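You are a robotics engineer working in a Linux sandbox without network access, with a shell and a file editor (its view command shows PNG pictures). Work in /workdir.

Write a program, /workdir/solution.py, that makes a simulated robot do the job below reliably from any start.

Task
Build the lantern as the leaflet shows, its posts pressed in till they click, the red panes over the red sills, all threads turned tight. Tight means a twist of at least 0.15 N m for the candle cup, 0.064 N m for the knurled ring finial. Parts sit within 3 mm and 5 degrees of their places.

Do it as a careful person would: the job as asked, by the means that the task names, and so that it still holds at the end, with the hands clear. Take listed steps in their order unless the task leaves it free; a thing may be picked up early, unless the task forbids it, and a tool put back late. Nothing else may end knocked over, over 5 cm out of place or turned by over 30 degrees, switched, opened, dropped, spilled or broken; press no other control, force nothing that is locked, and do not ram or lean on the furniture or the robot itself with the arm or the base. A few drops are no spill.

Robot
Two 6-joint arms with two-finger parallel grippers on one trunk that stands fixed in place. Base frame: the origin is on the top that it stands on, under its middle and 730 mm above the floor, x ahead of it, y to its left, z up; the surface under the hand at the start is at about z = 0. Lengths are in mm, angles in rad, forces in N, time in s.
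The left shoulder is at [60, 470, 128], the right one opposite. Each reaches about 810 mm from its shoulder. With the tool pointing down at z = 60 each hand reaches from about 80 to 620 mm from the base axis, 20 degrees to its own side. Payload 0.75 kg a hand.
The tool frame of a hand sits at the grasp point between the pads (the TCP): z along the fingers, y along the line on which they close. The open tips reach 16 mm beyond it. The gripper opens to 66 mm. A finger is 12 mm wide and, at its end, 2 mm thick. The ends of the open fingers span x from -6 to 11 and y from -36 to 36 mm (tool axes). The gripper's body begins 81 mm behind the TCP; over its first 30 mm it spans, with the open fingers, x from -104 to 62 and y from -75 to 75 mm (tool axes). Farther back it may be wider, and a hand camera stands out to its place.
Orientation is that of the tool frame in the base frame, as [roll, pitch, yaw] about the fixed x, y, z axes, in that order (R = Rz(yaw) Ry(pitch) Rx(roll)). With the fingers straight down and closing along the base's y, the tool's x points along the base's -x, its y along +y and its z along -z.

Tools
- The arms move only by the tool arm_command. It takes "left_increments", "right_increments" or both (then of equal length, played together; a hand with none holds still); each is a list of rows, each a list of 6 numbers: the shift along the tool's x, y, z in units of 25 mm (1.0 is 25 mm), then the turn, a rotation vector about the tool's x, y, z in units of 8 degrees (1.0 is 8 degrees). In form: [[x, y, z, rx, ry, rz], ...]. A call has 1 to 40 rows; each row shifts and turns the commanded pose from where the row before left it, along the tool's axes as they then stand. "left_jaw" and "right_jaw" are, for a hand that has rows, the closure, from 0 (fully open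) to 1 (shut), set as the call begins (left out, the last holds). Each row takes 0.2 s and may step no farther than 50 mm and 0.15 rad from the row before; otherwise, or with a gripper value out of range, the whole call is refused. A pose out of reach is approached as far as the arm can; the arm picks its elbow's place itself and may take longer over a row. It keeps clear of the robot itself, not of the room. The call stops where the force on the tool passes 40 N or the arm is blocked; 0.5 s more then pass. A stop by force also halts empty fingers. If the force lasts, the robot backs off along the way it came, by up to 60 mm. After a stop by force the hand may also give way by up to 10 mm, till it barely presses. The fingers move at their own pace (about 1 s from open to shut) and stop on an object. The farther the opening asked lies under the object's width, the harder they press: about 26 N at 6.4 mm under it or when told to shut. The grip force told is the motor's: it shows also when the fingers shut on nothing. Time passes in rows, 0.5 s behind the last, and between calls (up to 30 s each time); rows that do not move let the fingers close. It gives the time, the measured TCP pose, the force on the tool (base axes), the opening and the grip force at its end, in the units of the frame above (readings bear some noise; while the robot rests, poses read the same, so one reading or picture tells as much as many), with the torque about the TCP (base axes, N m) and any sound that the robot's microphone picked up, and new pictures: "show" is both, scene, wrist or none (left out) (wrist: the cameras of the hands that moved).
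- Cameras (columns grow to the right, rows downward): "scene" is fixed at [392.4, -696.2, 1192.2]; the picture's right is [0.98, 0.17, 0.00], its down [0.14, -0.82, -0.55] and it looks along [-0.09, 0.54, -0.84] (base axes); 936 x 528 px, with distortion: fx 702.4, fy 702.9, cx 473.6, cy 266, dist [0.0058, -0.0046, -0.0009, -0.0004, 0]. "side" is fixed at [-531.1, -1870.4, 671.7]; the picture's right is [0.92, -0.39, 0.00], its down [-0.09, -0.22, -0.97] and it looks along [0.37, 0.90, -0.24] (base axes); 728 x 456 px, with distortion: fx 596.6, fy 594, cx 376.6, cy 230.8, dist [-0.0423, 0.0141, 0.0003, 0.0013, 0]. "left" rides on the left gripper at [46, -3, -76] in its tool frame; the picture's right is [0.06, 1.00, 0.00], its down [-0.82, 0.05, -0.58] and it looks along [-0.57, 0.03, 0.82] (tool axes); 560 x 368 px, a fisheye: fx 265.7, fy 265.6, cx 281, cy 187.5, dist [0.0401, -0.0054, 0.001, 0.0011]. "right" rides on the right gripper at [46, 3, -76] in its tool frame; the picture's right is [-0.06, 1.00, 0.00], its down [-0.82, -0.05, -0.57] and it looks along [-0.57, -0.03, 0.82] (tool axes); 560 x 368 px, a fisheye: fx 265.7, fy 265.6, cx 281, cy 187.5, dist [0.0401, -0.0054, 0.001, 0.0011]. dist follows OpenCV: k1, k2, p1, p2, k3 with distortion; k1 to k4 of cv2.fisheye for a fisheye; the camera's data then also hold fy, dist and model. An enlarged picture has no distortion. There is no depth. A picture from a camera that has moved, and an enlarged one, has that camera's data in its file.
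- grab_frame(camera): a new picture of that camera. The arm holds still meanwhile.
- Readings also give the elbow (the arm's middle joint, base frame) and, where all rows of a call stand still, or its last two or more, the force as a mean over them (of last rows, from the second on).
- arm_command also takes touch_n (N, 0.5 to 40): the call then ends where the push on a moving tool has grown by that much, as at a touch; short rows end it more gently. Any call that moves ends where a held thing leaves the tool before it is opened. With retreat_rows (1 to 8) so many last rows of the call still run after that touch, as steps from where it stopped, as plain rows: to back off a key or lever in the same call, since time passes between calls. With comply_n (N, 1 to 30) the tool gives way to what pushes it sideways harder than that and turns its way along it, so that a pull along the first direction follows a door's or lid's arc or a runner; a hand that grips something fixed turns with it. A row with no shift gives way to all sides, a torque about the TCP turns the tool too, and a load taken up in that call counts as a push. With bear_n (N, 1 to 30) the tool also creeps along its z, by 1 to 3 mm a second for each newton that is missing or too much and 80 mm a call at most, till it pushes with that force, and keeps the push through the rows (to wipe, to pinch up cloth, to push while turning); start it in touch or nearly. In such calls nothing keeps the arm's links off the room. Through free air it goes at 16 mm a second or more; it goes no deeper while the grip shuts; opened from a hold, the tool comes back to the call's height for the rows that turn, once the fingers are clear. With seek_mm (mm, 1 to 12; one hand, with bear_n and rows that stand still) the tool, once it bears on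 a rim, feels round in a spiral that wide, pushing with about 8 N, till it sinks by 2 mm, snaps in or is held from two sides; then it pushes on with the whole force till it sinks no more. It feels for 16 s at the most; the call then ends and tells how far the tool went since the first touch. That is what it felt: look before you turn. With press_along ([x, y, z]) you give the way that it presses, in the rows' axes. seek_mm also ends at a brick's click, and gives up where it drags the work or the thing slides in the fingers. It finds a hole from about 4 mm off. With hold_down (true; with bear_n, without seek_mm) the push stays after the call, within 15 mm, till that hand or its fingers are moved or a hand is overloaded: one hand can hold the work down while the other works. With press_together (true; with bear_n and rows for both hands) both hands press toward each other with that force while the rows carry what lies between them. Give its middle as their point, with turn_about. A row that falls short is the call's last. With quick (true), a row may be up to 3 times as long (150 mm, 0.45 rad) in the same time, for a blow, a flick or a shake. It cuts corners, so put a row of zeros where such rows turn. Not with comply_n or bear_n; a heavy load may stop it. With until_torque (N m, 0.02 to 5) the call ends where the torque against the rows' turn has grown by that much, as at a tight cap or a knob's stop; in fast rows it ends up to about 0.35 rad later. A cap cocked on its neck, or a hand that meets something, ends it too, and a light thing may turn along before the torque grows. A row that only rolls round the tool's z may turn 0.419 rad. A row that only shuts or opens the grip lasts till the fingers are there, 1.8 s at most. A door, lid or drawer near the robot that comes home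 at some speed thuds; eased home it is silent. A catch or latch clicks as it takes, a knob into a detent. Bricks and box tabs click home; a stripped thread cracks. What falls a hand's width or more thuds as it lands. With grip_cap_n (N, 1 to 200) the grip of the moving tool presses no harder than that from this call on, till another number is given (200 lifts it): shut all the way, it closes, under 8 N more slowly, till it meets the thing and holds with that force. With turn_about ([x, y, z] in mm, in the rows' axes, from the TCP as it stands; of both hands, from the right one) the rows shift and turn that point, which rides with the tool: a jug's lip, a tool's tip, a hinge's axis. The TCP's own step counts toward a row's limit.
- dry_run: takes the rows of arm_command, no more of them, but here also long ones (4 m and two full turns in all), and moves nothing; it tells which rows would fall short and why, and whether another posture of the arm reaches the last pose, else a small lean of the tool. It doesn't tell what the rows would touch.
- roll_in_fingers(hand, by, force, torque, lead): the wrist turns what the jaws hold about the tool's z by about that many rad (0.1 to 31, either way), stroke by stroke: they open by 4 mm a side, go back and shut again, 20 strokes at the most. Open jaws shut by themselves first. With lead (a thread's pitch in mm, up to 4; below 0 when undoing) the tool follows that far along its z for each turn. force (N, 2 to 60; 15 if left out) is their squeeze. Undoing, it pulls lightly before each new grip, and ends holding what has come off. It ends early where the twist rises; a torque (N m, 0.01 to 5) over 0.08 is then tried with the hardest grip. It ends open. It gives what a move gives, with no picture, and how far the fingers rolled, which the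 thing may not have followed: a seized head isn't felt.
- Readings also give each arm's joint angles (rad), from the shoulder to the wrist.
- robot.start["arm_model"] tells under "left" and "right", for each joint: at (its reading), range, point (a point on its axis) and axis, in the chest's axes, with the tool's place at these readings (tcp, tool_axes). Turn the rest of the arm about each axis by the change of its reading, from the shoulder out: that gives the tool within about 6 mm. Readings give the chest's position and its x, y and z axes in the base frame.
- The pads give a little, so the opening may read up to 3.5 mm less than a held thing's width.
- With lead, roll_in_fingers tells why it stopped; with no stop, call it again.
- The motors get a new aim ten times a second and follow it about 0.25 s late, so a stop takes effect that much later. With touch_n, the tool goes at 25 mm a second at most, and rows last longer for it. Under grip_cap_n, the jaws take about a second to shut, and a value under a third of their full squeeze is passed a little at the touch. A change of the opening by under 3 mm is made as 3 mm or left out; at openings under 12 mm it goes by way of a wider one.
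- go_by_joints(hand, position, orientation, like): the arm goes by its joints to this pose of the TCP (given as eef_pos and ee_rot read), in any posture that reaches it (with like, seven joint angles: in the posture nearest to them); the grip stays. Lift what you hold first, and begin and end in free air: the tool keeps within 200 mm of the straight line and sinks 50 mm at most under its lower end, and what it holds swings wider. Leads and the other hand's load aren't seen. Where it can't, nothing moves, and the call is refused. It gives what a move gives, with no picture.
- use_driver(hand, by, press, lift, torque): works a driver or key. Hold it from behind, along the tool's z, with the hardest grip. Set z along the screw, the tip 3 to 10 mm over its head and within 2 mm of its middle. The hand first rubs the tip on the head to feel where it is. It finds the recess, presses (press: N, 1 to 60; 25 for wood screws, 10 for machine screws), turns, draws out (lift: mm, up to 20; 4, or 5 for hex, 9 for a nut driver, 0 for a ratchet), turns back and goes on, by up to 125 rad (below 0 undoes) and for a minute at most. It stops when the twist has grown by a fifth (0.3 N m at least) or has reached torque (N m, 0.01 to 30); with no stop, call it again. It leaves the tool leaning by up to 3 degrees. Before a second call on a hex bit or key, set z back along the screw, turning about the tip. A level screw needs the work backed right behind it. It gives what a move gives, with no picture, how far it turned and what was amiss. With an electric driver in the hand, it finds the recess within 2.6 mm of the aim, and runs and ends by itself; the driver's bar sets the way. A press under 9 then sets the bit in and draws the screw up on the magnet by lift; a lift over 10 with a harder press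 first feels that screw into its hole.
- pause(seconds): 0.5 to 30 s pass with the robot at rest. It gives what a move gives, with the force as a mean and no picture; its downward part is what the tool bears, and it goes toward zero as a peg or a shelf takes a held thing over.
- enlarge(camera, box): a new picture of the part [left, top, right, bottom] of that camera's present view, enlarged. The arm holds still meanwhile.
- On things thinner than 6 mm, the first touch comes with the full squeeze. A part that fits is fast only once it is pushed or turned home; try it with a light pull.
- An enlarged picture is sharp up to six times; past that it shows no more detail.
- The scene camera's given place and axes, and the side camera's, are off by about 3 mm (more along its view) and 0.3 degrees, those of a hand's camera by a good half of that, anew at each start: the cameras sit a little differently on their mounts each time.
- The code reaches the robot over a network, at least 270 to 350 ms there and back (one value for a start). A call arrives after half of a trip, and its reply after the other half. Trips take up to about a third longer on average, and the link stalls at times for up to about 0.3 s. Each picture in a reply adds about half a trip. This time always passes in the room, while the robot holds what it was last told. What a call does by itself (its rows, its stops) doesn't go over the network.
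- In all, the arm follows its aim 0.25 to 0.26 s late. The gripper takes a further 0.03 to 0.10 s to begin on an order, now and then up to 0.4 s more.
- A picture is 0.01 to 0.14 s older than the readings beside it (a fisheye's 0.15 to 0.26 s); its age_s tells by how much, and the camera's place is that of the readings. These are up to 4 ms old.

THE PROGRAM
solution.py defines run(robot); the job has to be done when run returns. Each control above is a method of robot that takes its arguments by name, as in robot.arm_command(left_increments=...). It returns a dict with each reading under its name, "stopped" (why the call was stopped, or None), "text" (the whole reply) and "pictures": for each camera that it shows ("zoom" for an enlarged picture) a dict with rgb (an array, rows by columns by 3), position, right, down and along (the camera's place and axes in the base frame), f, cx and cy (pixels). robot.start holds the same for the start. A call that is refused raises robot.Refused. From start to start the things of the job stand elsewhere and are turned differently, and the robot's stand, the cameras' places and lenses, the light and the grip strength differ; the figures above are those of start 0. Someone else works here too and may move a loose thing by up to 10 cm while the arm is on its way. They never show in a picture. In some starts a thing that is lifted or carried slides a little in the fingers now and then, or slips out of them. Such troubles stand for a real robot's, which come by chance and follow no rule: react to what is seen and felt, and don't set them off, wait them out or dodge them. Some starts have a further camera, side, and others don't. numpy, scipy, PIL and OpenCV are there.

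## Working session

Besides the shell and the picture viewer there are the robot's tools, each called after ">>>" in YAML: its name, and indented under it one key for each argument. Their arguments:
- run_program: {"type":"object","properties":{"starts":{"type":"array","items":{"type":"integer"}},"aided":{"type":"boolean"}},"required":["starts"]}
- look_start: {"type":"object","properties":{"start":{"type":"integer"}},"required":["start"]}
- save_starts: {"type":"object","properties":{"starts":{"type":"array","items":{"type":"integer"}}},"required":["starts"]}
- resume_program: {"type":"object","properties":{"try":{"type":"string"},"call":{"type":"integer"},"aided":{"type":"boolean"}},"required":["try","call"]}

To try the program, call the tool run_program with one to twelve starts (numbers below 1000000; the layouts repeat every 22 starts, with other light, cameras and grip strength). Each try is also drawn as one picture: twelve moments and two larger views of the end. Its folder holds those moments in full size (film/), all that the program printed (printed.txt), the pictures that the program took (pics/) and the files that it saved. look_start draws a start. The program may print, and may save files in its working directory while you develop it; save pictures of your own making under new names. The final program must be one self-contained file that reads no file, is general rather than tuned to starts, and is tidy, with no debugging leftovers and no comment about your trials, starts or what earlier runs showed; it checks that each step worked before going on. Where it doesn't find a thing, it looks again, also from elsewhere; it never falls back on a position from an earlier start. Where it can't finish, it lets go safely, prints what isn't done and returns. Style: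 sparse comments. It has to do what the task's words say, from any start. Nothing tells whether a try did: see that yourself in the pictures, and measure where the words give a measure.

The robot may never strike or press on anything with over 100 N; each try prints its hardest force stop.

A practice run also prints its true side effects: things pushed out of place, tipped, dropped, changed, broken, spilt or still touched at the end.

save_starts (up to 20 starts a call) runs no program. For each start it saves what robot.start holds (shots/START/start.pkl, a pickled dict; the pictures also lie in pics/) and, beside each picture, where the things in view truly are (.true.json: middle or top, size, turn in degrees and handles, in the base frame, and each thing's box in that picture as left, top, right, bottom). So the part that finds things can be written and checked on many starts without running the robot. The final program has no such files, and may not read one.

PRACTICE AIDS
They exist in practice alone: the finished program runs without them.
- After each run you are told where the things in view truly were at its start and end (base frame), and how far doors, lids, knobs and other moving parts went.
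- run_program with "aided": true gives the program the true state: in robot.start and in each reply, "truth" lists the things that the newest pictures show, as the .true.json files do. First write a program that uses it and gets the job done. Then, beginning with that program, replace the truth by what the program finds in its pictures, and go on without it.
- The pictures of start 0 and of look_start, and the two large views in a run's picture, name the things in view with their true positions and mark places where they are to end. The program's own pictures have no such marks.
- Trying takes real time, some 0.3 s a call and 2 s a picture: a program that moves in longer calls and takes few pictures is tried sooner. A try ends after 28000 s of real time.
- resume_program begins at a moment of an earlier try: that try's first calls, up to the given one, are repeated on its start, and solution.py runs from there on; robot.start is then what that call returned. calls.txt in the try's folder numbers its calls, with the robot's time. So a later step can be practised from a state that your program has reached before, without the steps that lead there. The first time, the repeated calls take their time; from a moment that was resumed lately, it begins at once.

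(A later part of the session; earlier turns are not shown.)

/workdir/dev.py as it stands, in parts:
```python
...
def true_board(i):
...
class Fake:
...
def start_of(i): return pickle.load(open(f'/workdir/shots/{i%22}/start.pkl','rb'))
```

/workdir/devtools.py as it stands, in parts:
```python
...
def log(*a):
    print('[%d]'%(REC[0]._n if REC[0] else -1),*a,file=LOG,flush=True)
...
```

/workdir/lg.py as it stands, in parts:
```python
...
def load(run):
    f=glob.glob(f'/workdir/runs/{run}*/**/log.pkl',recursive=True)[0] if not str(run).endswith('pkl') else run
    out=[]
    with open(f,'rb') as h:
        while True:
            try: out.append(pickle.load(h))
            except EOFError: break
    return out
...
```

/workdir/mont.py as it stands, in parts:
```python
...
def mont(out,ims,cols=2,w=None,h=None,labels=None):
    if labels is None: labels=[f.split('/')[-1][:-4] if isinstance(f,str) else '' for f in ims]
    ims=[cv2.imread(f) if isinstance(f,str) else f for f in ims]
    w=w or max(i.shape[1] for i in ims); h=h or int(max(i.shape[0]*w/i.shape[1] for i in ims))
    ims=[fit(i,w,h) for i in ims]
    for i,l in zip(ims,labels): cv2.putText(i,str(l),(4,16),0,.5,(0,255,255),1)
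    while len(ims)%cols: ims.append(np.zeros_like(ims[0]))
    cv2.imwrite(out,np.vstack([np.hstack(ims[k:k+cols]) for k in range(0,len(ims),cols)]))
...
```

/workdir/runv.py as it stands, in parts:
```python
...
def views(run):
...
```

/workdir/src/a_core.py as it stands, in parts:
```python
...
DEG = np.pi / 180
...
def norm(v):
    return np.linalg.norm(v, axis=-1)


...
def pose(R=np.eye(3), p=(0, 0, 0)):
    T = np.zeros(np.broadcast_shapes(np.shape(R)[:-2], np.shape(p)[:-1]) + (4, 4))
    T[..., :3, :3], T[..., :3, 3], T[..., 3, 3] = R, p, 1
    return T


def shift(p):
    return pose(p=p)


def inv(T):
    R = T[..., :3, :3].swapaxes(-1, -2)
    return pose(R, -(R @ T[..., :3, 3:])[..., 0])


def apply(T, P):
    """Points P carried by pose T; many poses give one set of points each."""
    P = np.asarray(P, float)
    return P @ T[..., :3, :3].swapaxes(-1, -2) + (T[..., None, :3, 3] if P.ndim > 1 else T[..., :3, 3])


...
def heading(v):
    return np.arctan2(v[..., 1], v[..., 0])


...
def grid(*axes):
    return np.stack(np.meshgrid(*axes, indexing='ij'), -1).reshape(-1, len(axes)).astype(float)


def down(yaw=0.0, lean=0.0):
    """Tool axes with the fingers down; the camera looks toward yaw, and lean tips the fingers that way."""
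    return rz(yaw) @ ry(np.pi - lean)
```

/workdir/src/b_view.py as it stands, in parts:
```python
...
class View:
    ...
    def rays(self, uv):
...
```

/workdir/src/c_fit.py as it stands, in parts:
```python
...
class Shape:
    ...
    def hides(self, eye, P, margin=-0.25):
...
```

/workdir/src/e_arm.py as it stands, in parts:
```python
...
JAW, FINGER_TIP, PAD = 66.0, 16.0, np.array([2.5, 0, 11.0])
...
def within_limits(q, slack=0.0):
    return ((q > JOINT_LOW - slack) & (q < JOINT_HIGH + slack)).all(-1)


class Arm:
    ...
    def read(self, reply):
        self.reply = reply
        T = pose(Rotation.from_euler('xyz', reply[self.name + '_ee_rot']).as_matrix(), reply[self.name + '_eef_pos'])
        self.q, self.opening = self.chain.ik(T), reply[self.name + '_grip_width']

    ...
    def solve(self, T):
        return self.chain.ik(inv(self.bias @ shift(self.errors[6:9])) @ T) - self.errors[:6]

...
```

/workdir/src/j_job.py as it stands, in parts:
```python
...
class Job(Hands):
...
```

```bash
cd /workdir && cat src/i_hands.py src/j_job.py rec.py devtools.py exp7.py exp8.py dev.py runv.py t3.py lg.py mont.py
```

```text
# ---------------------------------------------------------------- taking and placing

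STANDOFF, LIFT, HOVER = 45.0, 35.0, 14.0
IN_HAND = np.array([3, 1.5, 3, 0.03, 0.07, 0.03])


def spare(width):
    return min(width + 18, JAW)


class Seat:
    """Where a part belongs. It goes in from depth above; the hand lets go at drop above."""

    def __init__(self, poses, depth, drop=0.0):
        self.poses, self.depth, self.drop = poses, depth, drop
        self.mouth = apply(poses[0], EZ * depth)


class Hands(Finder):
    def stations(self, arm, tools, rise):
        """Joint angles for coming in along the fingers, gripping and lifting, and how awkward they are."""
        Q = arm.solve(np.stack([tools @ shift(-EZ * d) for d in (STANDOFF, STANDOFF / 2, 0)]
                               + [shift(EZ * h) @ tools for h in (rise / 2, rise)], -3))
        smooth = np.abs(np.diff(Q, axis=-2)).max((-1, -2)) < 0.7
        return Q, np.where(smooth, strain(Q).max(-1), np.inf)

    def best_turn(self, arm, thing, tools, width, rise, most=np.inf):
        Q, bounds = self.stations(arm, tools, rise)

        def price(i):
            room = self.clearance(arm, Q[i, 2], spare(width), [thing], [], False)[0]
            if room > 0.5:
                room = min(room, self.clearance(arm, Q[i], spare(width), [thing], [], False).min())
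            return bounds[i] + 12 / (room + 1) if room > 0.5 else np.inf
        return cheapest(bounds, price, most)

    def plan(self, thing, seat, arms):
        """The arm, and its grip on the thing, that serve both where it lies and at its seat."""
        kind, choices = thing.kind, []
        lowered, rise = shift(EZ * seat.drop) @ seat.poses, seat.depth + HOVER - seat.drop
        for arm in arms:
            for G, width, cost in kind.grips:
                if cost < UNFIT:
                    ends = (thing.T @ kind.turns @ G, width, LIFT), (lowered @ G, width, rise)
                    bound = cost + sum(self.stations(arm, e[0], e[2])[1].min() for e in ends)
                    choices.append([bound, cost, arm, G, width, ends])

        def price(i):
            _, cost, arm, G, width, ends = choices[i]
            there, turn = self.best_turn(arm, thing, *ends[0])
            choices[i][3] = None if turn is None else kind.turns[turn] @ G
            return np.inf if turn is None else cost + there + self.best_turn(arm, thing, *ends[1])[0]

        best = cheapest([c[0] for c in choices], price)[1]
        return None if best is None else choices[best][2:5]

    def refit(self, thing, views, sigma, **options):
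        return Fit(views, [(thing.shape, thing.T)], shift(thing.centre), sigma, models(self.standing([thing])), **options)

    def take(self, thing, arm, G, width):
        Q = self.stations(arm, thing.T @ G, LIFT)[0]
        self.make_way(arm, Q)
        self.travel(arm, Q[0], jaw=spare(width))
        for back, sigma in ((STANDOFF, 4), (18, 1.5)):
            if back < STANDOFF:
                arm.slide(thing.T @ G @ shift(-EZ * back))
            fit = self.refit(thing, [self.look(arm)], [sigma, sigma, 1.5, 0.015, 0.015, 0.02 * sigma])
            if fit.score < 0.35:
                raise Trouble('the %s is not where it was' % thing.name)
            thing.T = fit.T
            if norm(gap(arm.tool(), thing.T @ G @ shift(-EZ * back))[:3]) > 4:
                arm.slide(thing.T @ G @ shift(-EZ * back))
        arm.slide(thing.T @ G, pace=6)
        arm.settle(thing.T @ G, within=(1.5, 1.5, 1.5 * DEG), tries=3)
        arm.grip(0)
        if abs(arm.opening - width + 1) > 4:
            raise Trouble('the fingers missed the %s' % thing.name)
        arm.held, arm.hold, thing.firm = thing, inv(arm.tool()) @ thing.T, False
        arm.hold[1, 3] = inv(G)[1, 3]
        arm.slide(shift(EZ * LIFT) @ arm.tool(), pace=8)
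        self.inspect(arm)

    def inspect(self, arm, points=None, doubt=1.0):
        """Measures where the held thing is: in the hand's own picture and then, round some points, in the other's."""
        thing, marks = arm.held, None if points is None else [t for t in self.things if t.placed]
        view = self.look(arm, marks=marks)
        frame, others = arm.tool() @ shift(PAD), models(self.standing([thing]))
        fit = Fit([view], [(thing.shape, thing.T)], frame, doubt * IN_HAND, others)
        if points is not None:
            back = np.kron(np.eye(2), frame[:3, :3].T)
            cov = 2 * (fit.cov + back @ view.cov @ back.T) + np.diag(np.repeat([0.15, 0.001], 3) ** 2)
            start = fit.T if fit.score > 0.35 else thing.T
            fit = Fit([self.look(self.other(arm), points, marks)], [(thing.shape, start)], frame, cov, others)
        if fit.score > 0.3:
            arm.hold = inv(arm.tool()) @ fit.T
        return fit

    def bring(self, arm, seat, points):
        """Takes the held thing over its seat, with the other hand watching; gives the pose chosen for it."""
        thing, other = arm.held, self.other(arm)
        tools, rise = shift(EZ * seat.drop) @ seat.poses @ inv(arm.hold), seat.depth + HOVER - seat.drop
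        turn = self.best_turn(arm, thing, tools, arm.opening, rise)[1]
        if turn is None:
            raise Trouble('the %s cannot be put in as it is held' % thing.name)
        Q = self.stations(arm, tools[turn], rise)[0]
        self.make_way(arm, Q)
        self.travel(arm, Q[-1])
        self.vantage(other, points, 200, 30 * DEG, [p for q in Q[::2] for p in arm.bulk(q)], [apply(arm.tool(), arm.mount[:3, 3])])
        return seat.poses[turn]

    def let_go(self, arm):
        thing = arm.held
        thing.T, arm.held = arm.tool() @ arm.hold, None
        arm.grip(spare(arm.opening))
        arm.slide(arm.tool() @ shift(-EZ * STANDOFF))


# ---------------------------------------------------------------- the job

class Job(Hands):
    def survey(self):
        scene = View(self.robot.start['pictures']['scene'])
        scene.blockers = [(s, inv(scene.T) @ T, 8) for arm in self.arms for s, T in arm.parts()]
        T, score = find_kit([scene])
        level = pose(rz(heading(T[:3, 0])), [T[0, 3], T[1, 3], BOARD_TOP])
        self.scene_pose = level @ inv(T) @ scene.T
        self.things = kit_at(level)
        self.board, self.base = self.things[:2]
        self.base.placed = True
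        for arm in self.arms:
            self.look(arm)

    def lantern(self):
        return [t for t in self.things if t.placed]

    def track(self, arm):
        """Finds the base anew, since it stands loose on the board; what is built on it goes along."""
        built = self.lantern()
        view = self.look(arm, marks=[t for t in self.standing(built) if t.firm])
        fit = Fit([view], models(built), self.base.T, (4, 4, 0.5, 0.003, 0.003, 0.03), models(self.standing(built)))
        if view.score > 0.4 and fit.score > 0.4:
            level = motion(self.base.T, fit.x * [1, 1, 0, 0, 0, 1])
            for thing in built:
                thing.T = level @ thing.T
        return view

class Recorder:
    def __init__(self, robot):
        import pickle
        self._r=robot; self.start=robot.start; self.Refused=robot.Refused; self._n=0; self._p=pickle
        self._f=open('log.pkl','wb'); self._dump('start',{},robot.start,0); self.note=None
    def _dump(self,name,kw,r,dt):
        r=dict(r)
        if r.get('pictures'):
            r['pictures']={c:{**p,'rgb':cv2.imencode('.jpg',np.ascontiguousarray(p['rgb'][...,::-1]),[cv2.IMWRITE_JPEG_QUALITY,97,cv2.IMWRITE_JPEG_SAMPLING_FACTOR,cv2.IMWRITE_JPEG_SAMPLING_FACTOR_444])[1].tobytes()} for c,p in r['pictures'].items()}
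        self._p.dump(dict(n=self._n,name=name,kw=kw,r=r,dt=dt,note=getattr(self,'note',None) if self._n else None),self._f); self._f.flush()
    def __getattr__(self,name):
        if name=='note': return None
        f=getattr(self._r,name)
        def g(**kw):
            t=time.time(); r=f(**kw); self._n+=1; self._dump(name,kw,r,time.time()-t); return r
        return g

# ======================================================================== DEV
import time, pickle, base64, zlib, sys, traceback
np.set_printoptions(precision=2,suppress=True,linewidth=220)
LOG=open('log.txt','w'); REC=[None]
def log(*a):
    print('[%d]'%(REC[0]._n if REC[0] else -1),*a,file=LOG,flush=True)
def fmt(d): return np.r_[d[:3],d[3:]/DEG]
_look=Bench.look
def look(self,arm,points=None,marks=None):
    T0=arm.tool(); v=_look(self,arm,points,marks)
    log('  look',arm.name,'zoom' if points is not None else '','score %.2f'%v.score,'corr',fmt(gap(T0,arm.tool())),'sd',fmt(np.sqrt(np.diag(v.cov))))
    v.log[1]=v.T; return v
Bench.look=look
NAMES={id(v):k for k,v in list(globals().items()) if isinstance(v,Shape)}
DRAW=[]; FITS=[]; QUIET=[]; VIEWS=[]
_fit=Fit.__init__
def fit_init(self,views,things,*a,**k):
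    _fit(self,views,things,*a,**k)
    if len(things)==1 and things[0][0] is not BASE and hasattr(views[0],'n') and not QUIET:
        log('    fit',NAMES[id(things[0][0])],'score %.2f n %d'%(self.score,self.count),'x',fmt(self.x),'sd',fmt(np.sqrt(np.diag(self.cov))))
        FITS.append((views[0].n,views[0].T,NAMES[id(things[0][0])],self.T,self.score))
Fit.__init__=fit_init
def trace(cls,*names):
    for name in names:
        def wrap_(f,name=name):
            def g(self,*a,**k):
                t=time.process_time(); log('>',name,*[getattr(x,'name','') for x in a])
                try: return f(self,*a,**k)
                except Trouble as e: log('! trouble in',name,e); raise
                finally:
                    if time.process_time()-t>4: log('<',name,'cpu %.1f'%(time.process_time()-t))
            return g
        setattr(cls,name,wrap_(getattr(cls,name)))
trace(Bench,'travel','vantage'); trace(Hands,'plan','take','bring','let_go')
def finish():
    pickle.dump((DRAW,FITS),open('fits.pkl','wb')); log('cpu',time.process_time())
_settle=Arm.settle
def settle(self,T,point=PAD,*a,**k):
    n=REC[0]._n; r=_settle(self,T,point,*a,**k)
    log('   settle',r,'calls',REC[0]._n-n,'left',fmt(gap(T@shift(point),self.tool()@shift(point)))); return r
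Arm.settle=settle
def short(r): return [l for l in r['text'].split('\n') if not l.startswith(('right','chest','left','clock'))]

_pic=Bench.picture
def picture(self,arm,points=None):
    v=_pic(self,arm,points); v.n=REC[0]._n; v.log=[v.n,v.T,[(NAMES[id(s)],U,m) for s,U,m in v.blockers],[(t.name,NAMES[id(t.shape)],t.T,t.firm,t.placed) for t in self.standing()]]; VIEWS.append(v.log); return v
Bench.picture=picture
NAMES[id(FINGERS[0])]='FINGERS[0]'; NAMES[id(FINGERS[1])]='FINGERS[1]'
_g=Finder.guesses
def guesses(self,view,thing,spots):
    QUIET.append(1); r=_g(self,view,thing,spots); QUIET.pop()
    log('   guesses',thing.name,' '.join('%.2f/%.2f%s'%(f.proof,f.score,np.round(apply(f.T,thing.shape.middle)).astype(int).tolist()) for f in r[:3]))
    if r: FITS.append((view.n,view.T,NAMES[id(thing.shape)],r[0].T,r[0].score))
    return r
Finder.guesses=guesses
def finish():
    pickle.dump((VIEWS,FITS),open('fits.pkl','wb')); log('cpu',time.process_time())

def run(robot):
    robot=Recorder(robot); REC[0]=robot
    try: body(robot)
    except Exception: traceback.print_exc(file=LOG); LOG.flush(); print(traceback.format_exc()[-300:])
    finish()
def body(robot):
    j=Job(robot); j.survey(); L,R=j.arms
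    for arm,y in ((L,200),(R,-200)):
        j.vantage(arm,apply(j.board.T,rectangle(60,60,20)+[0,y,0]),300); j.look(arm)
    posts=[t for t in j.things if t.name=='post']
    for i,(k,post) in enumerate(zip((5,4,0,3,1,2),posts)):
        seat=Seat(j.base.T@pose(rz(around(6)),polar(POST_CIRCLE,k*60*DEG,SOCKET_FLOOR)),13)
        arm,G,w=j.plan(post,seat,[L]); log('grip',G[:3,3],np.arccos(-G[2,2])/DEG)
        j.take(post,arm,G,w)
        pts=seat.mouth+np.vstack([polygon(12,6,z) for z in (0.5,20)])
        goal=j.bring(arm,seat,pts); box=seat.mouth+grid((-50,50),(-50,50),(-15,45))
        off=np.array([[0,0,0],[1.5,0,0],[0,2,0],[-2.5,0,0],[0,-3,0],[0,0,0]][i])
        for attempt in range(4):
            mouth=shift(EZ*13+off*(attempt<1))@goal
            for it in range(2):
                j.inspect(arm,box); j.standing(); log('hover err',fmt(gap(mouth,post.T)))
                if it==0 and attempt==0: arm.slide(shift(EZ*5)@mouth@inv(arm.hold))
                arm.settle(mouth@inv(arm.hold),arm.hold[:3,3],above=4)
            j.inspect(arm,box); j.standing(); e=gap(shift(EZ*13)@goal,post.T); log('HOVER final',fmt(e))
            arm.dip(e[2]+8); j.standing()
            log('down (arm)',fmt(gap(goal,post.T)),arm.reply['left_contact_force'])
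            j.inspect(arm,box); j.standing(); e=gap(goal,post.T); log('DOWN seen',fmt(e))
            if e[2]<10: break
            arm.slide(shift(EZ*5)@arm.tool(),pace=4)
        arm.slide(shift(EZ*1.5)@goal@inv(arm.hold),pace=4); j.standing(); log('IN',fmt(gap(goal,post.T)))
        Gh=inv(arm.hold); lean=np.arccos(-Gh[2,2]); yaw=heading(Gh[:3,1])-np.pi/2
        arm.held=None; post.T=shift(EZ*1.5)@goal; post.placed=post.firm=True
        arm.grip(34)
        P=post.T@pose(down(round(yaw/(30*DEG))*30*DEG,lean),EZ*124)@shift(-PAD)
        arm.slide(P); arm.settle(P,within=(1,1,1.5*DEG)); arm.grip(0); log('pin width',arm.opening)
        T0=arm.tool(); opts=[dict(bear_n=28),dict(bear_n=28,comply_n=2),None,dict(bear_n=28,comply_n=4),None,dict(bear_n=28)][i]
        if opts:
            r=robot.arm_command(left_increments=[[0]*6]*15,press_along=(arm.tool()[:3,:3].T@-EZ).tolist(),**opts); arm.read(r)
            log('BEAR',opts,fmt(gap(T0,arm.tool())),r['left_contact_force'],r['stopped'],short(r),r['clock'])
            arm.aim=arm.q.copy()
            if i==0: log('DRY',robot.dry_run(left_increments=[[0]*6]))
            T1=arm.tool(); arm.send([arm.aim]*2); log(' rest',fmt(gap(T1,arm.tool())),arm.reply['left_contact_force'])
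        else:
            arm.slide(shift(EZ*-3)@P,pace=3); log('contact',fmt(gap(T0,arm.tool())),arm.reply['left_contact_force'])
            for F in (10,20,30):
                arm.follow([arm.q],push=-EZ*F)
                log('PUSH',F,fmt(gap(T0,arm.tool())),arm.reply['left_contact_force'],'lag',(arm.aim-arm.q)*1e3,arm.reply['stopped'],short(arm.reply))
            arm.follow([arm.q])
        arm.grip(30); arm.slide(shift(EZ*40)@arm.tool()); log('lag after',(arm.aim-arm.q)*1e3)
        arm.slide(shift(EZ*-15)@arm.tool()); log('lag after',(arm.aim-arm.q)*1e3)
        post.T=goal; B=j.base.T; j.track(R); log('BASE moved',fmt(gap(B,j.base.T)))
        v=j.look(R,post.corners,[j.base]); f=j.refit(post,[v],[1,1,2,.02,.02,.05]); log('AFTER',fmt(gap(post.T,f.T)))

def run(robot):
    robot=Recorder(robot); REC[0]=robot
    try: body(robot)
    except Exception: traceback.print_exc(file=LOG); LOG.flush(); print(traceback.format_exc()[-300:])
    finish()
def body(robot):
    global LOOKOUTS
    j=Job(robot); j.survey(); L,R=j.arms
    loose=[Thing(n,k.shape,None,k) for n,k in (('dome',DOMES),('ring',RINGS),('candle',CANDLES),('cup',CUPS),('finial',FINIALS))]
    j.things+=loose
    for at in LOOKOUTS[:6]:
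        arm=j.arms[int(at[1]<0)]
        j.vantage(arm,polygon(60,8,20,at=at),290,75*DEG); view=j.look(arm)
        for t in loose:
            if t.T is None: j.identify(arm,view,t)
    for t in loose: log('FOUND',t.name,None if t.T is None else (t.centre.round(),round(np.arccos(t.T[2,2])/DEG)))
import glob,sys,json,pickle,time
from scipy import optimize,ndimage
for _f in sorted(glob.glob('/workdir/src/*.py')): exec(compile(open(_f).read(),_f,'exec'))
from lg import *; from mont import *
np.set_printoptions(precision=2,suppress=True,linewidth=200)
def draw(view,things,others=(),k=1,crop=False,step=3,col=(255,255,0)):
    im=np.ascontiguousarray(view.rgb[...,::-1]); im=cv2.resize(im,None,fx=k,fy=k,interpolation=cv2.INTER_CUBIC); A=[]
    for s,T in things:
        P,D,w=outline(view,s,T,list(things)+list(others),step)
        if not len(P): continue
        uv=(view.project(P)+.5)*k-.5; A.append(uv)
        for p in uv: cv2.circle(im,(int(p[0]*16),int(p[1]*16)),8,col,-1,cv2.LINE_AA,4)
    if crop and A:
        A=np.vstack(A); lo=np.maximum(A.min(0)-25,0).astype(int); hi=(A.max(0)+25).astype(int); im=im[lo[1]:hi[1],lo[0]:hi[0]]
    return im
def shapefit(make,p0,obs,free,iters=((6,2),(4,1.3),(3,.8),(3,.7)),psig=2.0,others=None):
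    """obs: list of [view,T,sigma6]; joint fit of shape parameters and one pose a view"""
    p=dict(p0); n=len(free)
    for reach,width in iters:
        sh=make(**p); shs=[make(**{**p,k:p[k]+.05}) for k in free]; rows=[]
        for i,o in enumerate(obs):
            v,T,sg=o[:3]; eye=apply(inv(T),v.T[:3,3]); P,D,w=outline(v,sh,T,o[3] if len(o)>3 else (),4)
            S=sh.segments(eye); Po=apply(inv(T),P); A=S[:,:3]; d=S[:,3:6]-A
            t=np.clip(((Po[:,None]-A)*d).sum(2)/np.maximum((d*d).sum(1),1e-9),0,1); e=np.linalg.norm(A+t[...,None]*d-Po[:,None],axis=2)+(S[:,6]<=0)*9; ix=e.argmin(1); t=t[np.arange(len(ix)),ix][:,None]
            uv,al,no=normals(v,P,D); J=np.zeros((len(P),n+6*len(obs)))
            for j,s2 in enumerate(shs):
                S2=s2.segments(eye)[ix]; J[:,j]=((v.project(apply(T,S2[:,:3]*(1-t)+S2[:,3:6]*t))-uv)*no).sum(1)/.05
            F=Fit.__new__(Fit); F.frame=pose(None,T[:3,3]); F.x=np.zeros(6)
            J[:,n+6*i:n+6*i+6]=F.slopes(v,P,no); rows.append((J,w)+edge_candidates(v,uv,al,no,reach))
        J,w,off,cl=(np.concatenate(v) for v in zip(*rows)); dx=np.zeros(J.shape[1]); sig=np.r_[[psig]*n,np.concatenate([np.maximum(o[2],1e-6) for o in obs])]
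        for s in np.geomspace(width,.55*width,7):
            near=cl*np.exp(-.5*((off-(J@dx)[:,None])/s)**2)+1e-12; fo=near.sum(1); k=w*fo/(fo+.12)/(s*s*12)
            H=(J*k[:,None]).T@J+np.diag(sig**-2.); dx=np.linalg.solve(H,(k*(near*off).sum(1)/fo)@J)
        for j,k in enumerate(free): p[k]+=dx[j]
        for i,o in enumerate(obs): o[1]=moved(o[1],dx[n+6*i:n+6*i+6])
    sd=np.sqrt(np.diag(np.linalg.inv(H)))
    print(' '.join(f'{k}={p[k]:.2f}({sd[j]:.2f})' for j,k in enumerate(free)),'inl',(fo>.2).mean().round(2))
    return p
def truth(i):
    T={}
    for f in glob.glob(f'/workdir/shots/{i%22}/pics/*.true.json'):
        for t in json.load(open(f))['things']: T[(t['name'],tuple(t['centre']))]=t
    return list(T.values())
def true_board(i):
    th=truth(i); r=[t for t in th if t['name']=='crown ring'][0]; a=(r['yaw']+90)*DEG; B=pose(rz(a),np.array(r['centre'])+rz(a)@[-78,-178,-5]); B[2,3]=10
    for _ in range(2):
        P=[];Q=[]
        for t in th:
            if 'post' in t['name']: c=np.array(POST_HOLES)
            elif 'pane' in t['name']: c=np.array(PANE_SLOTS)+[-0.6,0]
            else: continue
            l=apply(inv(B),t['centre'])[:2]; P.append(c[np.linalg.norm(c-l,axis=1).argmin()]); Q.append(t['centre'][:2])
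        P=np.array(P,float);Q=np.array(Q); p=P-P.mean(0); q=Q-Q.mean(0); a=np.arctan2((p[:,0]*q[:,1]-p[:,1]*q[:,0]).sum(),(p*q).sum())
        B=pose(rz(a),np.r_[Q.mean(0)-rz(a)[:2,:2]@P.mean(0),10])
    return B
def rd(r,h): return pose(Rotation.from_euler('xyz',r[h+'_ee_rot']).as_matrix(),r[h+'_eef_pos'])

class Fake:
    def __init__(self,start): self.start=start
def start_of(i): return pickle.load(open(f'/workdir/shots/{i%22}/start.pkl','rb'))
from dev import *
def views(run):
    L={e['n']:e for e in load(run)}; V,F=pickle.load(open(glob.glob(f'/workdir/runs/{run}*/fits.pkl')[0],'rb')); out={}
    for n,T,bl,th in V:
        v=View(pic(L[n])); v.T=T; v.blockers=[(eval(s),U,m) for s,U,m in bl]; v.n=n; v.zoom=L[n]['name']=='enlarge'; v.cam=L[n]['kw']['camera']
        v.things=[]
        for name,s,U,firm,placed in th:
            t=Thing(name,eval(s),U,None,firm); t.placed=placed; v.things.append(t)
        v.fits=[(eval(s),U,sc) for m,_,s,U,sc in F if m==n]; out[n]=v
    return out
def show(run,ns=None,cols=3,w=560,plain=False,out='v/a.png',kit=True):
    V=views(run); ims=[]; ns=[n for n in (ns or V) if n in V]
    for n in ns:
        v=V[n]; k=w/v.size[0]
        if plain: im=v.rgb[...,::-1].copy()
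        else:
            fs=[(s,U) for s,U,_ in v.fits]; known=[(t.shape,t.T) for t in v.things if not any(t.shape is s and norm(t.T[:3,3]-U[:3,3])<30 for s,U in fs)]
            im=draw(v,known if kit else [],fs,k,step=7,col=(0,255,0))
            for s,U in fs:
                P,D,_=outline(v,s,U,known,4)
                for p in (v.project(P)+.5)*k-.5: cv2.circle(im,(int(p[0]*16),int(p[1]*16)),10,(255,0,255),-1,cv2.LINE_AA,4)
        ims.append(im)
    mont(out,ims,cols,w,labels=ns)
if __name__=='__main__':
    a=sys.argv; show(a[1],eval(a[2]) if len(a)>2 else None,**(eval('dict(%s)'%a[3]) if len(a)>3 else {}))
from dev import *
import os
def setup(i):
    st=start_of(i); j=Job(Fake(st)); v=View(st['pictures']['scene'])
    v.blockers=[(s,inv(v.T)@T,8) for a in j.arms for s,T in a.parts()]
    B=true_board(i); f=Fit([v],models(kit_at(B)),B,(8,8,8,.006,.006,.01)); v.T=inv(f.M)@v.T
    j.things=kit_at(B); return j,v
if __name__=='__main__':
  ims=[]
  for i in map(int,sys.argv[1:]):
    j,v=setup(i); th=truth(i); s='%2d'%i; t=time.time(); found=[]
    for name,kind in (('dome',DOMES),('ring',RINGS),('pillar',CANDLES),('cup',CUPS),('finial',FINIALS)):
        x=Thing(name,kind.shape,None,kind); sp=j.spots(v,x,8); fs=j.guesses(v,x,sp)
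        tr=[np.array(t['centre']) for t in th if name in t['name']]
        rank=[k for k,p in enumerate(sp) if tr and norm((p-tr[0])[:2])<max(25,kind.shape.high[0]*.6)][:1]
        s+=' | %s %s '%(name,rank)+' '.join('%.2f%s'%(f.score,'*' if tr and norm(apply(f.T,kind.shape.middle)-tr[0])<10 else '') for f in fs[:5])
        if fs and fs[0].score>.5: x.T=fs[0].T; j.things.append(x); found.append((x.shape,x.T))
    print(s,'%.0fs'%(time.time()-t),flush=True); ims.append(draw(v,found))
  mont('v/a.png',ims[:6],2)
import pickle,cv2,numpy as np,glob
def load(run):
    f=glob.glob(f'/workdir/runs/{run}*/**/log.pkl',recursive=True)[0] if not str(run).endswith('pkl') else run
    out=[]
    with open(f,'rb') as h:
        while True:
            try: out.append(pickle.load(h))
            except EOFError: break
    return out
def pic(e,c=None):
    ps=e['r']['pictures']; p=dict(ps[c or list(ps)[0]])
    p['rgb']=cv2.imdecode(np.frombuffer(p['rgb'],np.uint8),1)[...,::-1].copy(); return p
import cv2,glob,numpy as np,sys
def fit(im,w,h):
    s=min(w/im.shape[1],h/im.shape[0]); o=np.zeros((h,w,3),np.uint8); r=cv2.resize(im,None,fx=s,fy=s,interpolation=cv2.INTER_AREA if s<1 else cv2.INTER_CUBIC); o[:min(h,r.shape[0]),:min(w,r.shape[1])]=r[:h,:w]; return o
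def mont(out,ims,cols=2,w=None,h=None,labels=None):
    if labels is None: labels=[f.split('/')[-1][:-4] if isinstance(f,str) else '' for f in ims]
    ims=[cv2.imread(f) if isinstance(f,str) else f for f in ims]
    w=w or max(i.shape[1] for i in ims); h=h or int(max(i.shape[0]*w/i.shape[1] for i in ims))
    ims=[fit(i,w,h) for i in ims]
    for i,l in zip(ims,labels): cv2.putText(i,str(l),(4,16),0,.5,(0,255,255),1)
    while len(ims)%cols: ims.append(np.zeros_like(ims[0]))
    cv2.imwrite(out,np.vstack([np.hstack(ims[k:k+cols]) for k in range(0,len(ims),cols)]))
if __name__=='__main__':
    mont(sys.argv[1],sys.argv[4:],int(sys.argv[2]),int(sys.argv[3]))
```

View /workdir/start0/pics/000_scene.png

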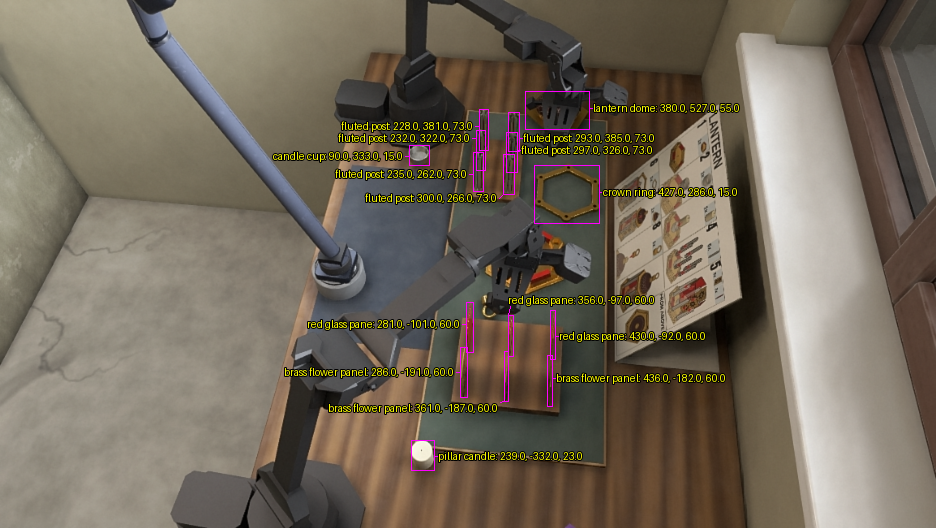

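```bash
cd /workdir && export OMP_NUM_THREADS=1 OPENBLAS_NUM_THREADS=1 && cat > t4.py <<'E'
from dev import *
from runv import views
V=views('012_start3'); print([(n,v.size.tolist(),v.f.round().tolist()) for n,v in V.items() if v.zoom][:6])
j=Job(Fake(start_of(0))); c=j.arms[0].chain; print(c.shoulder,c.upper,c.fore,c.hand, start_of(0)['arm_model']['left']['range'])
for i in range(22):
    st=start_of(i); j=Job(Fake(st)); B=true_board(i); L=j.arms[0]; s='%2d'%i
    for z in (30,235):
        p=apply(B,[0,0,z]); ok=[l for l in range(0,60,2) if within_limits(L.solve(pose(down(heading(p-L.chain.shoulder),l*DEG),p)@shift(-PAD)))]
        s+=' minlean %d'%ok[0]
    print(s,'reach %.0f'%norm((p-L.chain.shoulder)[:2]),L.chain.shoulder.round(),np.round(st['pictures']['scene']['position']),'side' in st['pictures'], [k for k in ('left_eef_pos','right_eef_pos') if 0], np.round(st['left_eef_pos']),np.round(st['right_eef_pos']))
E
python t4.py; python mont.py v/a.png 3 620 shots/{1,2,3,6,7,9}/pics/*scene.png
```

```text
[(5, [560, 560], [888.0, 888.0]), (6, [560, 560], [869.0, 869.0]), (7, [560, 560], [2089.0, 2089.0]), (8, [560, 560], [2089.0, 2089.0]), (9, [560, 560], [2089.0, 2089.0]), (10, [560, 560], [2089.0, 2089.0])]
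[ 60.13 470.17 127.8 ] 305.90224346533074 300.06306420458515 199.71915281693066 [[-3.05433, 3.05433], [-1.81514, 1.22173], [0.0, 0.0], [0.03491, 3.10669], [-3.05433, 3.05433], [-1.8326, 2.19911], [-3.05433, 3.05433]]
 0 minlean 0 minlean 0 reach 473 [ 60. 470. 128.] [ 392. -696. 1192.] True [] [388. 244. 223.] [ 340. -101.  222.]
 1 minlean 0 minlean 16 reach 556 [ 60. 470. 128.] [ -414. -1747.  1283.] True [] [338. 106. 223.] [ 329. -131.  222.]
 2 minlean 0 minlean 4 reach 512 [ 60. 470. 128.] [ 704. -423.  855.] True [] [314. 165. 271.] [ 338. -107.  222.]
 3 minlean 0 minlean 22 reach 582 [ 60. 470. 128.] [ 617. -593.  866.] True [] [341.  96. 223.] [ 320. -152.  223.]
 4 minlean 0 minlean 8 reach 522 [ 60. 470. 128.] [ 616. -598.  671.] True [] [337. 248. 261.] [277. -88. 260.]
 5 minlean 0 minlean 10 reach 531 [ 60. 470. 128.] [ -79. -280.  890.] True [] [330. 131. 223.] [342. -90. 222.]
 6 minlean 0 minlean 10 reach 529 [ 60. 470. 128.] [-127. -551. 1221.] True [] [370. 198. 224.] [ 330. -128.  223.]
 7 minlean 0 minlean 8 reach 523 [ 60. 470. 128.] [ -393. -1092.  1226.] True [] [316. 162. 294.] [342. -92. 222.]
 8 minlean 0 minlean 4 reach 507 [ 60. 470. 128.] [-150. -892. 1438.] True [] [349. 231. 224.] [282. -69. 258.]
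 9 minlean 0 minlean 4 reach 510 [ 60. 470. 128.] [ 761. -366.  744.] True [] [296. 195. 264.] [346. -77. 222.]
10 minlean 0 minlean 0 reach 489 [ 60. 470. 128.] [-438. -572. 1002.] True [] [383. 295. 249.] [342. -92. 222.]
11 minlean 0 minlean 6 reach 515 [ 60. 470. 128.] [-300. -409.  641.] True [] [368. 200. 223.] [ 330. -128.  223.]
12 minlean 0 minlean 0 reach 488 [ 60. 470. 128.] [-260. -818.  894.] True [] [308. 175. 246.] [345. -82. 222.]
13 minlean 0 minlean 0 reach 492 [ 60. 470. 128.] [ 707. -362.  754.] True [] [290. 205. 291.] [352. -38. 221.]
14 minlean 0 minlean 14 reach 551 [ 60. 470. 128.] [-164. -367.  855.] True [] [340. 102. 251.] [ 317. -158.  223.]
15 minlean 0 minlean 6 reach 520 [ 60. 470. 128.] [ 717. -521.  756.] True [] [363. 209. 224.] [ 322. -146.  223.]
16 minlean 0 minlean 0 reach 478 [ 60. 470. 128.] [ -54. -861.  800.] True [] [357. 294. 279.] [288. -37. 248.]
17 minlean 0 minlean 6 reach 521 [ 60. 470. 128.] [ -587. -1313.  1497.] True [] [370. 195. 224.] [346. -77. 222.]
18 minlean 0 minlean 10 reach 535 [ 60. 470. 128.] [-231. -510.  724.] True [] [345.  83. 222.] [ 363. -208.  223.]
19 minlean 0 minlean 4 reach 511 [ 60. 470. 128.] [-319. -507.  648.] True [] [315. 162. 223.] [342. -96. 222.]
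20 minlean 0 minlean 8 reach 523 [ 60. 470. 128.] [ -732. -2096.  1581.] True [] [317. 159. 247.] [ 328. -132.  223.]
21 minlean 0 minlean 12 reach 542 [ 60. 470. 128.] [-122. -230.  898.] True [] [323. 148. 251.] [340. -97. 223.]
```

View /workdir/v/a.png

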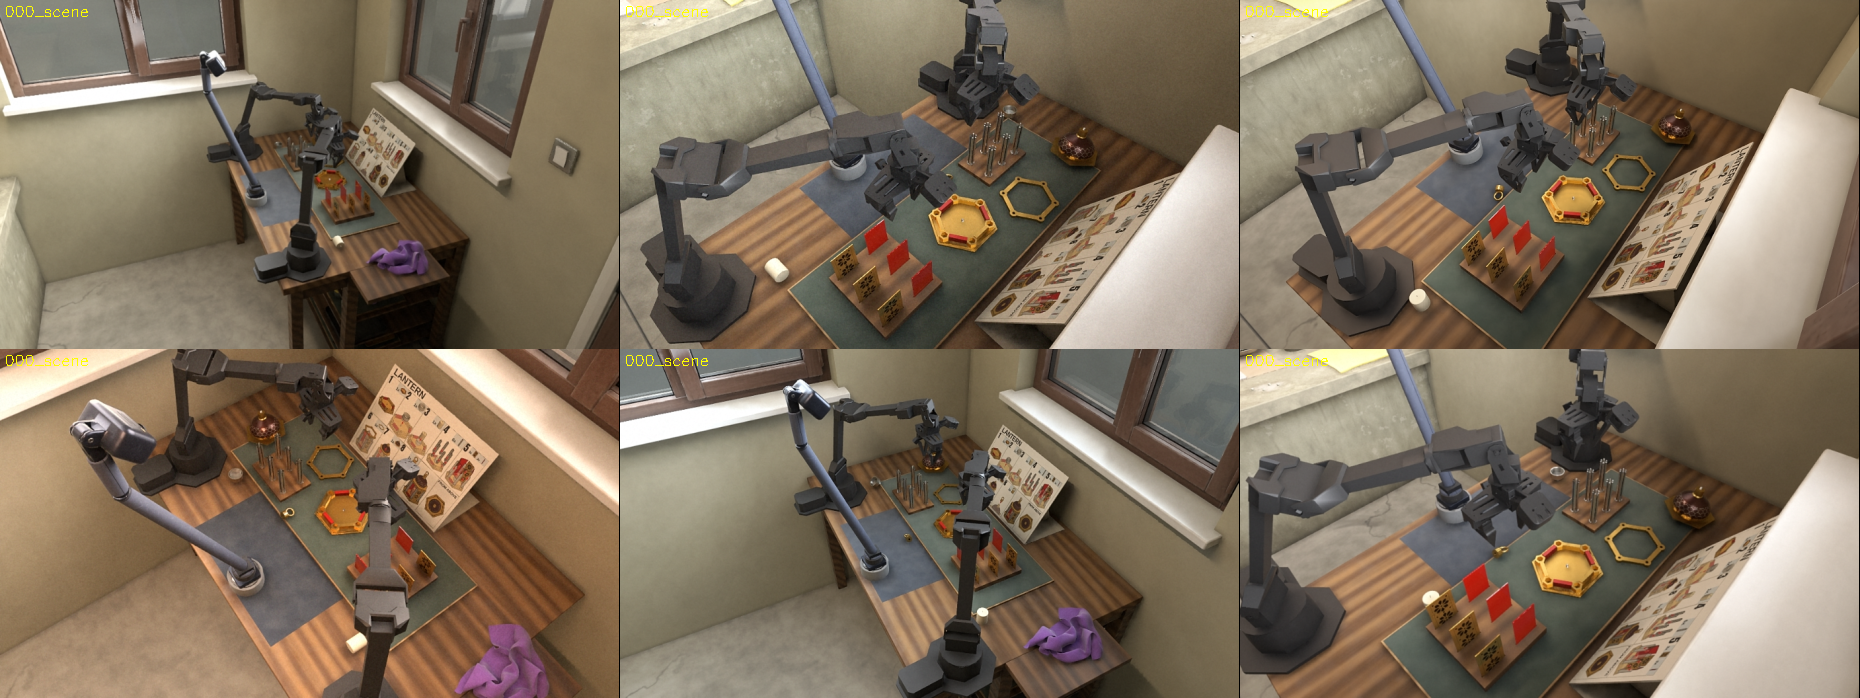

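```bash
cd /workdir && export OMP_NUM_THREADS=1 OPENBLAS_NUM_THREADS=1 && cat > t4.py <<'E'
from dev import *
from runv import views
V=views('012_start1_') if glob.glob('runs/012_start1_*') else views('012_start1/')
ims=[]
for n,v in V.items():
    if v.zoom: continue
    im=v.rgb[...,::-1].copy()
    uv=grid(np.arange(0,560,6),np.arange(0,368,6)); P=v.T[:3,3]+v.rays(uv)*600; hid=np.zeros(len(P),bool)
    for s,U,m in v.blockers: W=v.T@U; hid|=s.hides(apply(inv(W),v.T[:3,3]),apply(inv(W),P),m)
    for p in uv[hid].astype(int): im[p[1],p[0]]=(0,255,0)
    ims.append(im); print(n,v.T[:3,3].round(),v.T[:3,2])
mont('v/a.png',ims[:6],3)
E
python t4.py
```

```text
Traceback (most recent call last):
  File "/workdir/t4.py", line 3, in <module>
    V=views('012_start1_') if glob.glob('runs/012_start1_*') else views('012_start1/')
                                                                  ~~~~~^^^^^^^^^^^^^^^
  File "/workdir/runv.py", line 3, in views
    L={e['n']:e for e in load(run)}; V,F=pickle.load(open(glob.glob(f'/workdir/runs/{run}*/fits.pkl')[0],'rb')); out={}
                         ~~~~^^^^^
  File "/workdir/lg.py", line 3, in load
    f=glob.glob(f'/workdir/runs/{run}*/**/log.pkl',recursive=True)[0] if not str(run).endswith('pkl') else run
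      ~~~~~~~~~~~~~~~~~~~~~~~~~~~~~~~~~~~~~~~~~~~~~~~~~~~~~~~~~~~~^^^
IndexError: list index out of range
```

View /workdir/v/a.png

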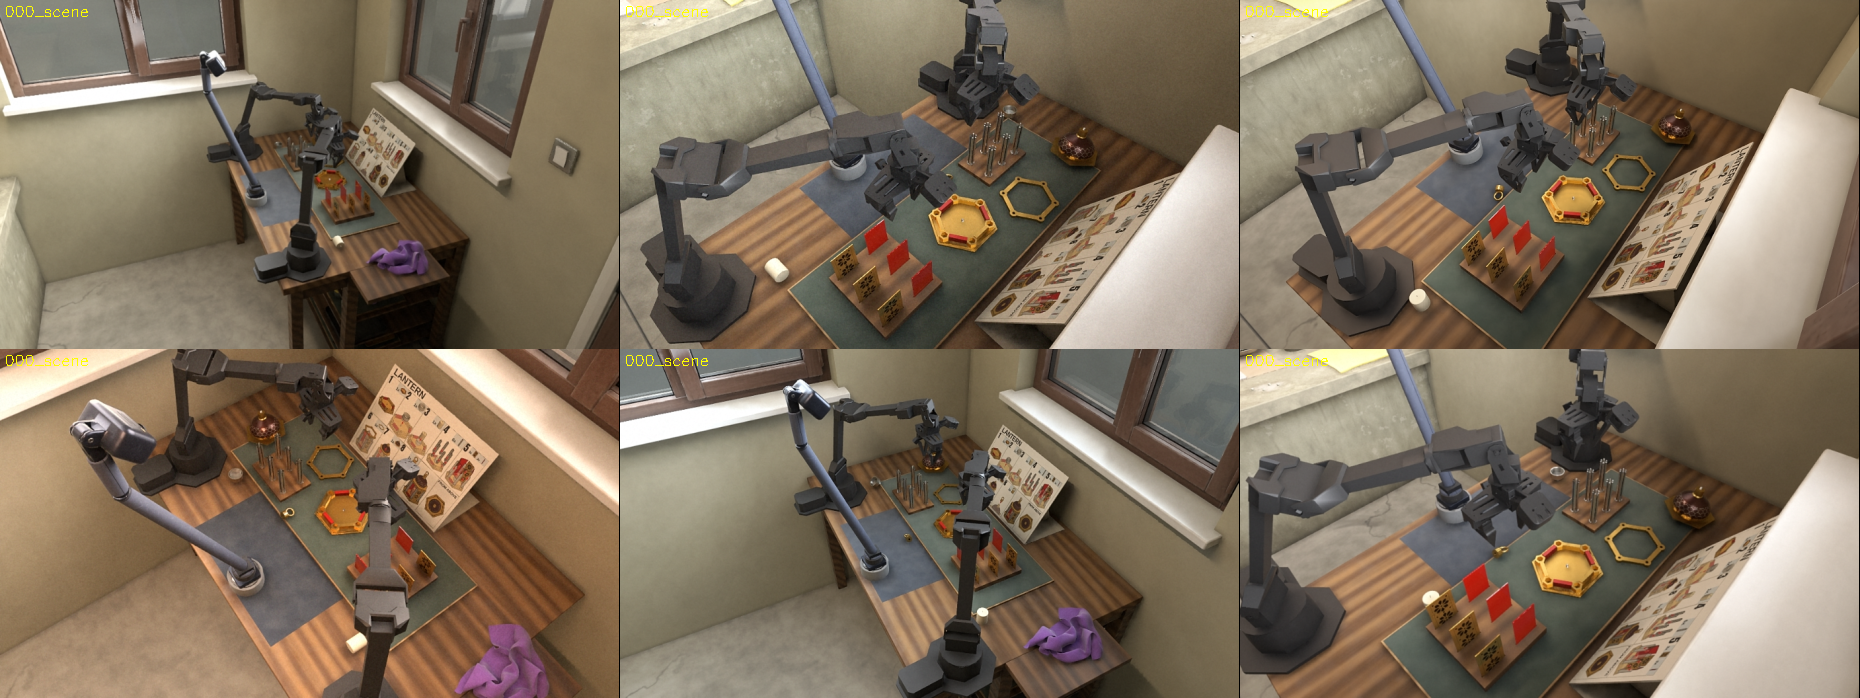

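```bash
cd /workdir && export OMP_NUM_THREADS=1 OPENBLAS_NUM_THREADS=1 && python - <<'E'
import re
s=open('lg.py').read()
s=s.replace("""    f=glob.glob(f'/workdir/runs/{run}*/**/log.pkl',recursive=True)[0] if not str(run).endswith('pkl') else run
""","""    f=rundir(run)+'/log.pkl'
""").replace("def load(run):","def rundir(run): return sorted(glob.glob(f'/workdir/runs/{run}*'),key=len)[0]\ndef load(run):")
open('lg.py','w').write(s)
s=open('runv.py').read().replace("glob.glob(f'/workdir/runs/{run}*/fits.pkl')[0]","rundir(run)+'/fits.pkl'"); open('runv.py','w').write(s)
E
sed -i "s#^V=views.*#V=views('012_start1')#" t4.py; python t4.py
```

```text
1 [285.  99. 298.] [ 0.58  0.12 -0.81]
2 [ 272. -126.  303.] [ 0.55 -0.05 -0.83]
4 [385. 155. 217.] [ 0.22  0.88 -0.43]
10 [118. 156. 188.] [ 0.28  0.95 -0.16]
16 [-104.  157.   80.] [0.88 0.46 0.1 ]
20 [131. 121. 302.] [ 0.46 -0.38 -0.8 ]
24 [ 147. -200.  295.] [ 0.21  0.54 -0.82]
27 [ 109. -389.  300.] [ 0.51  0.25 -0.82]
```

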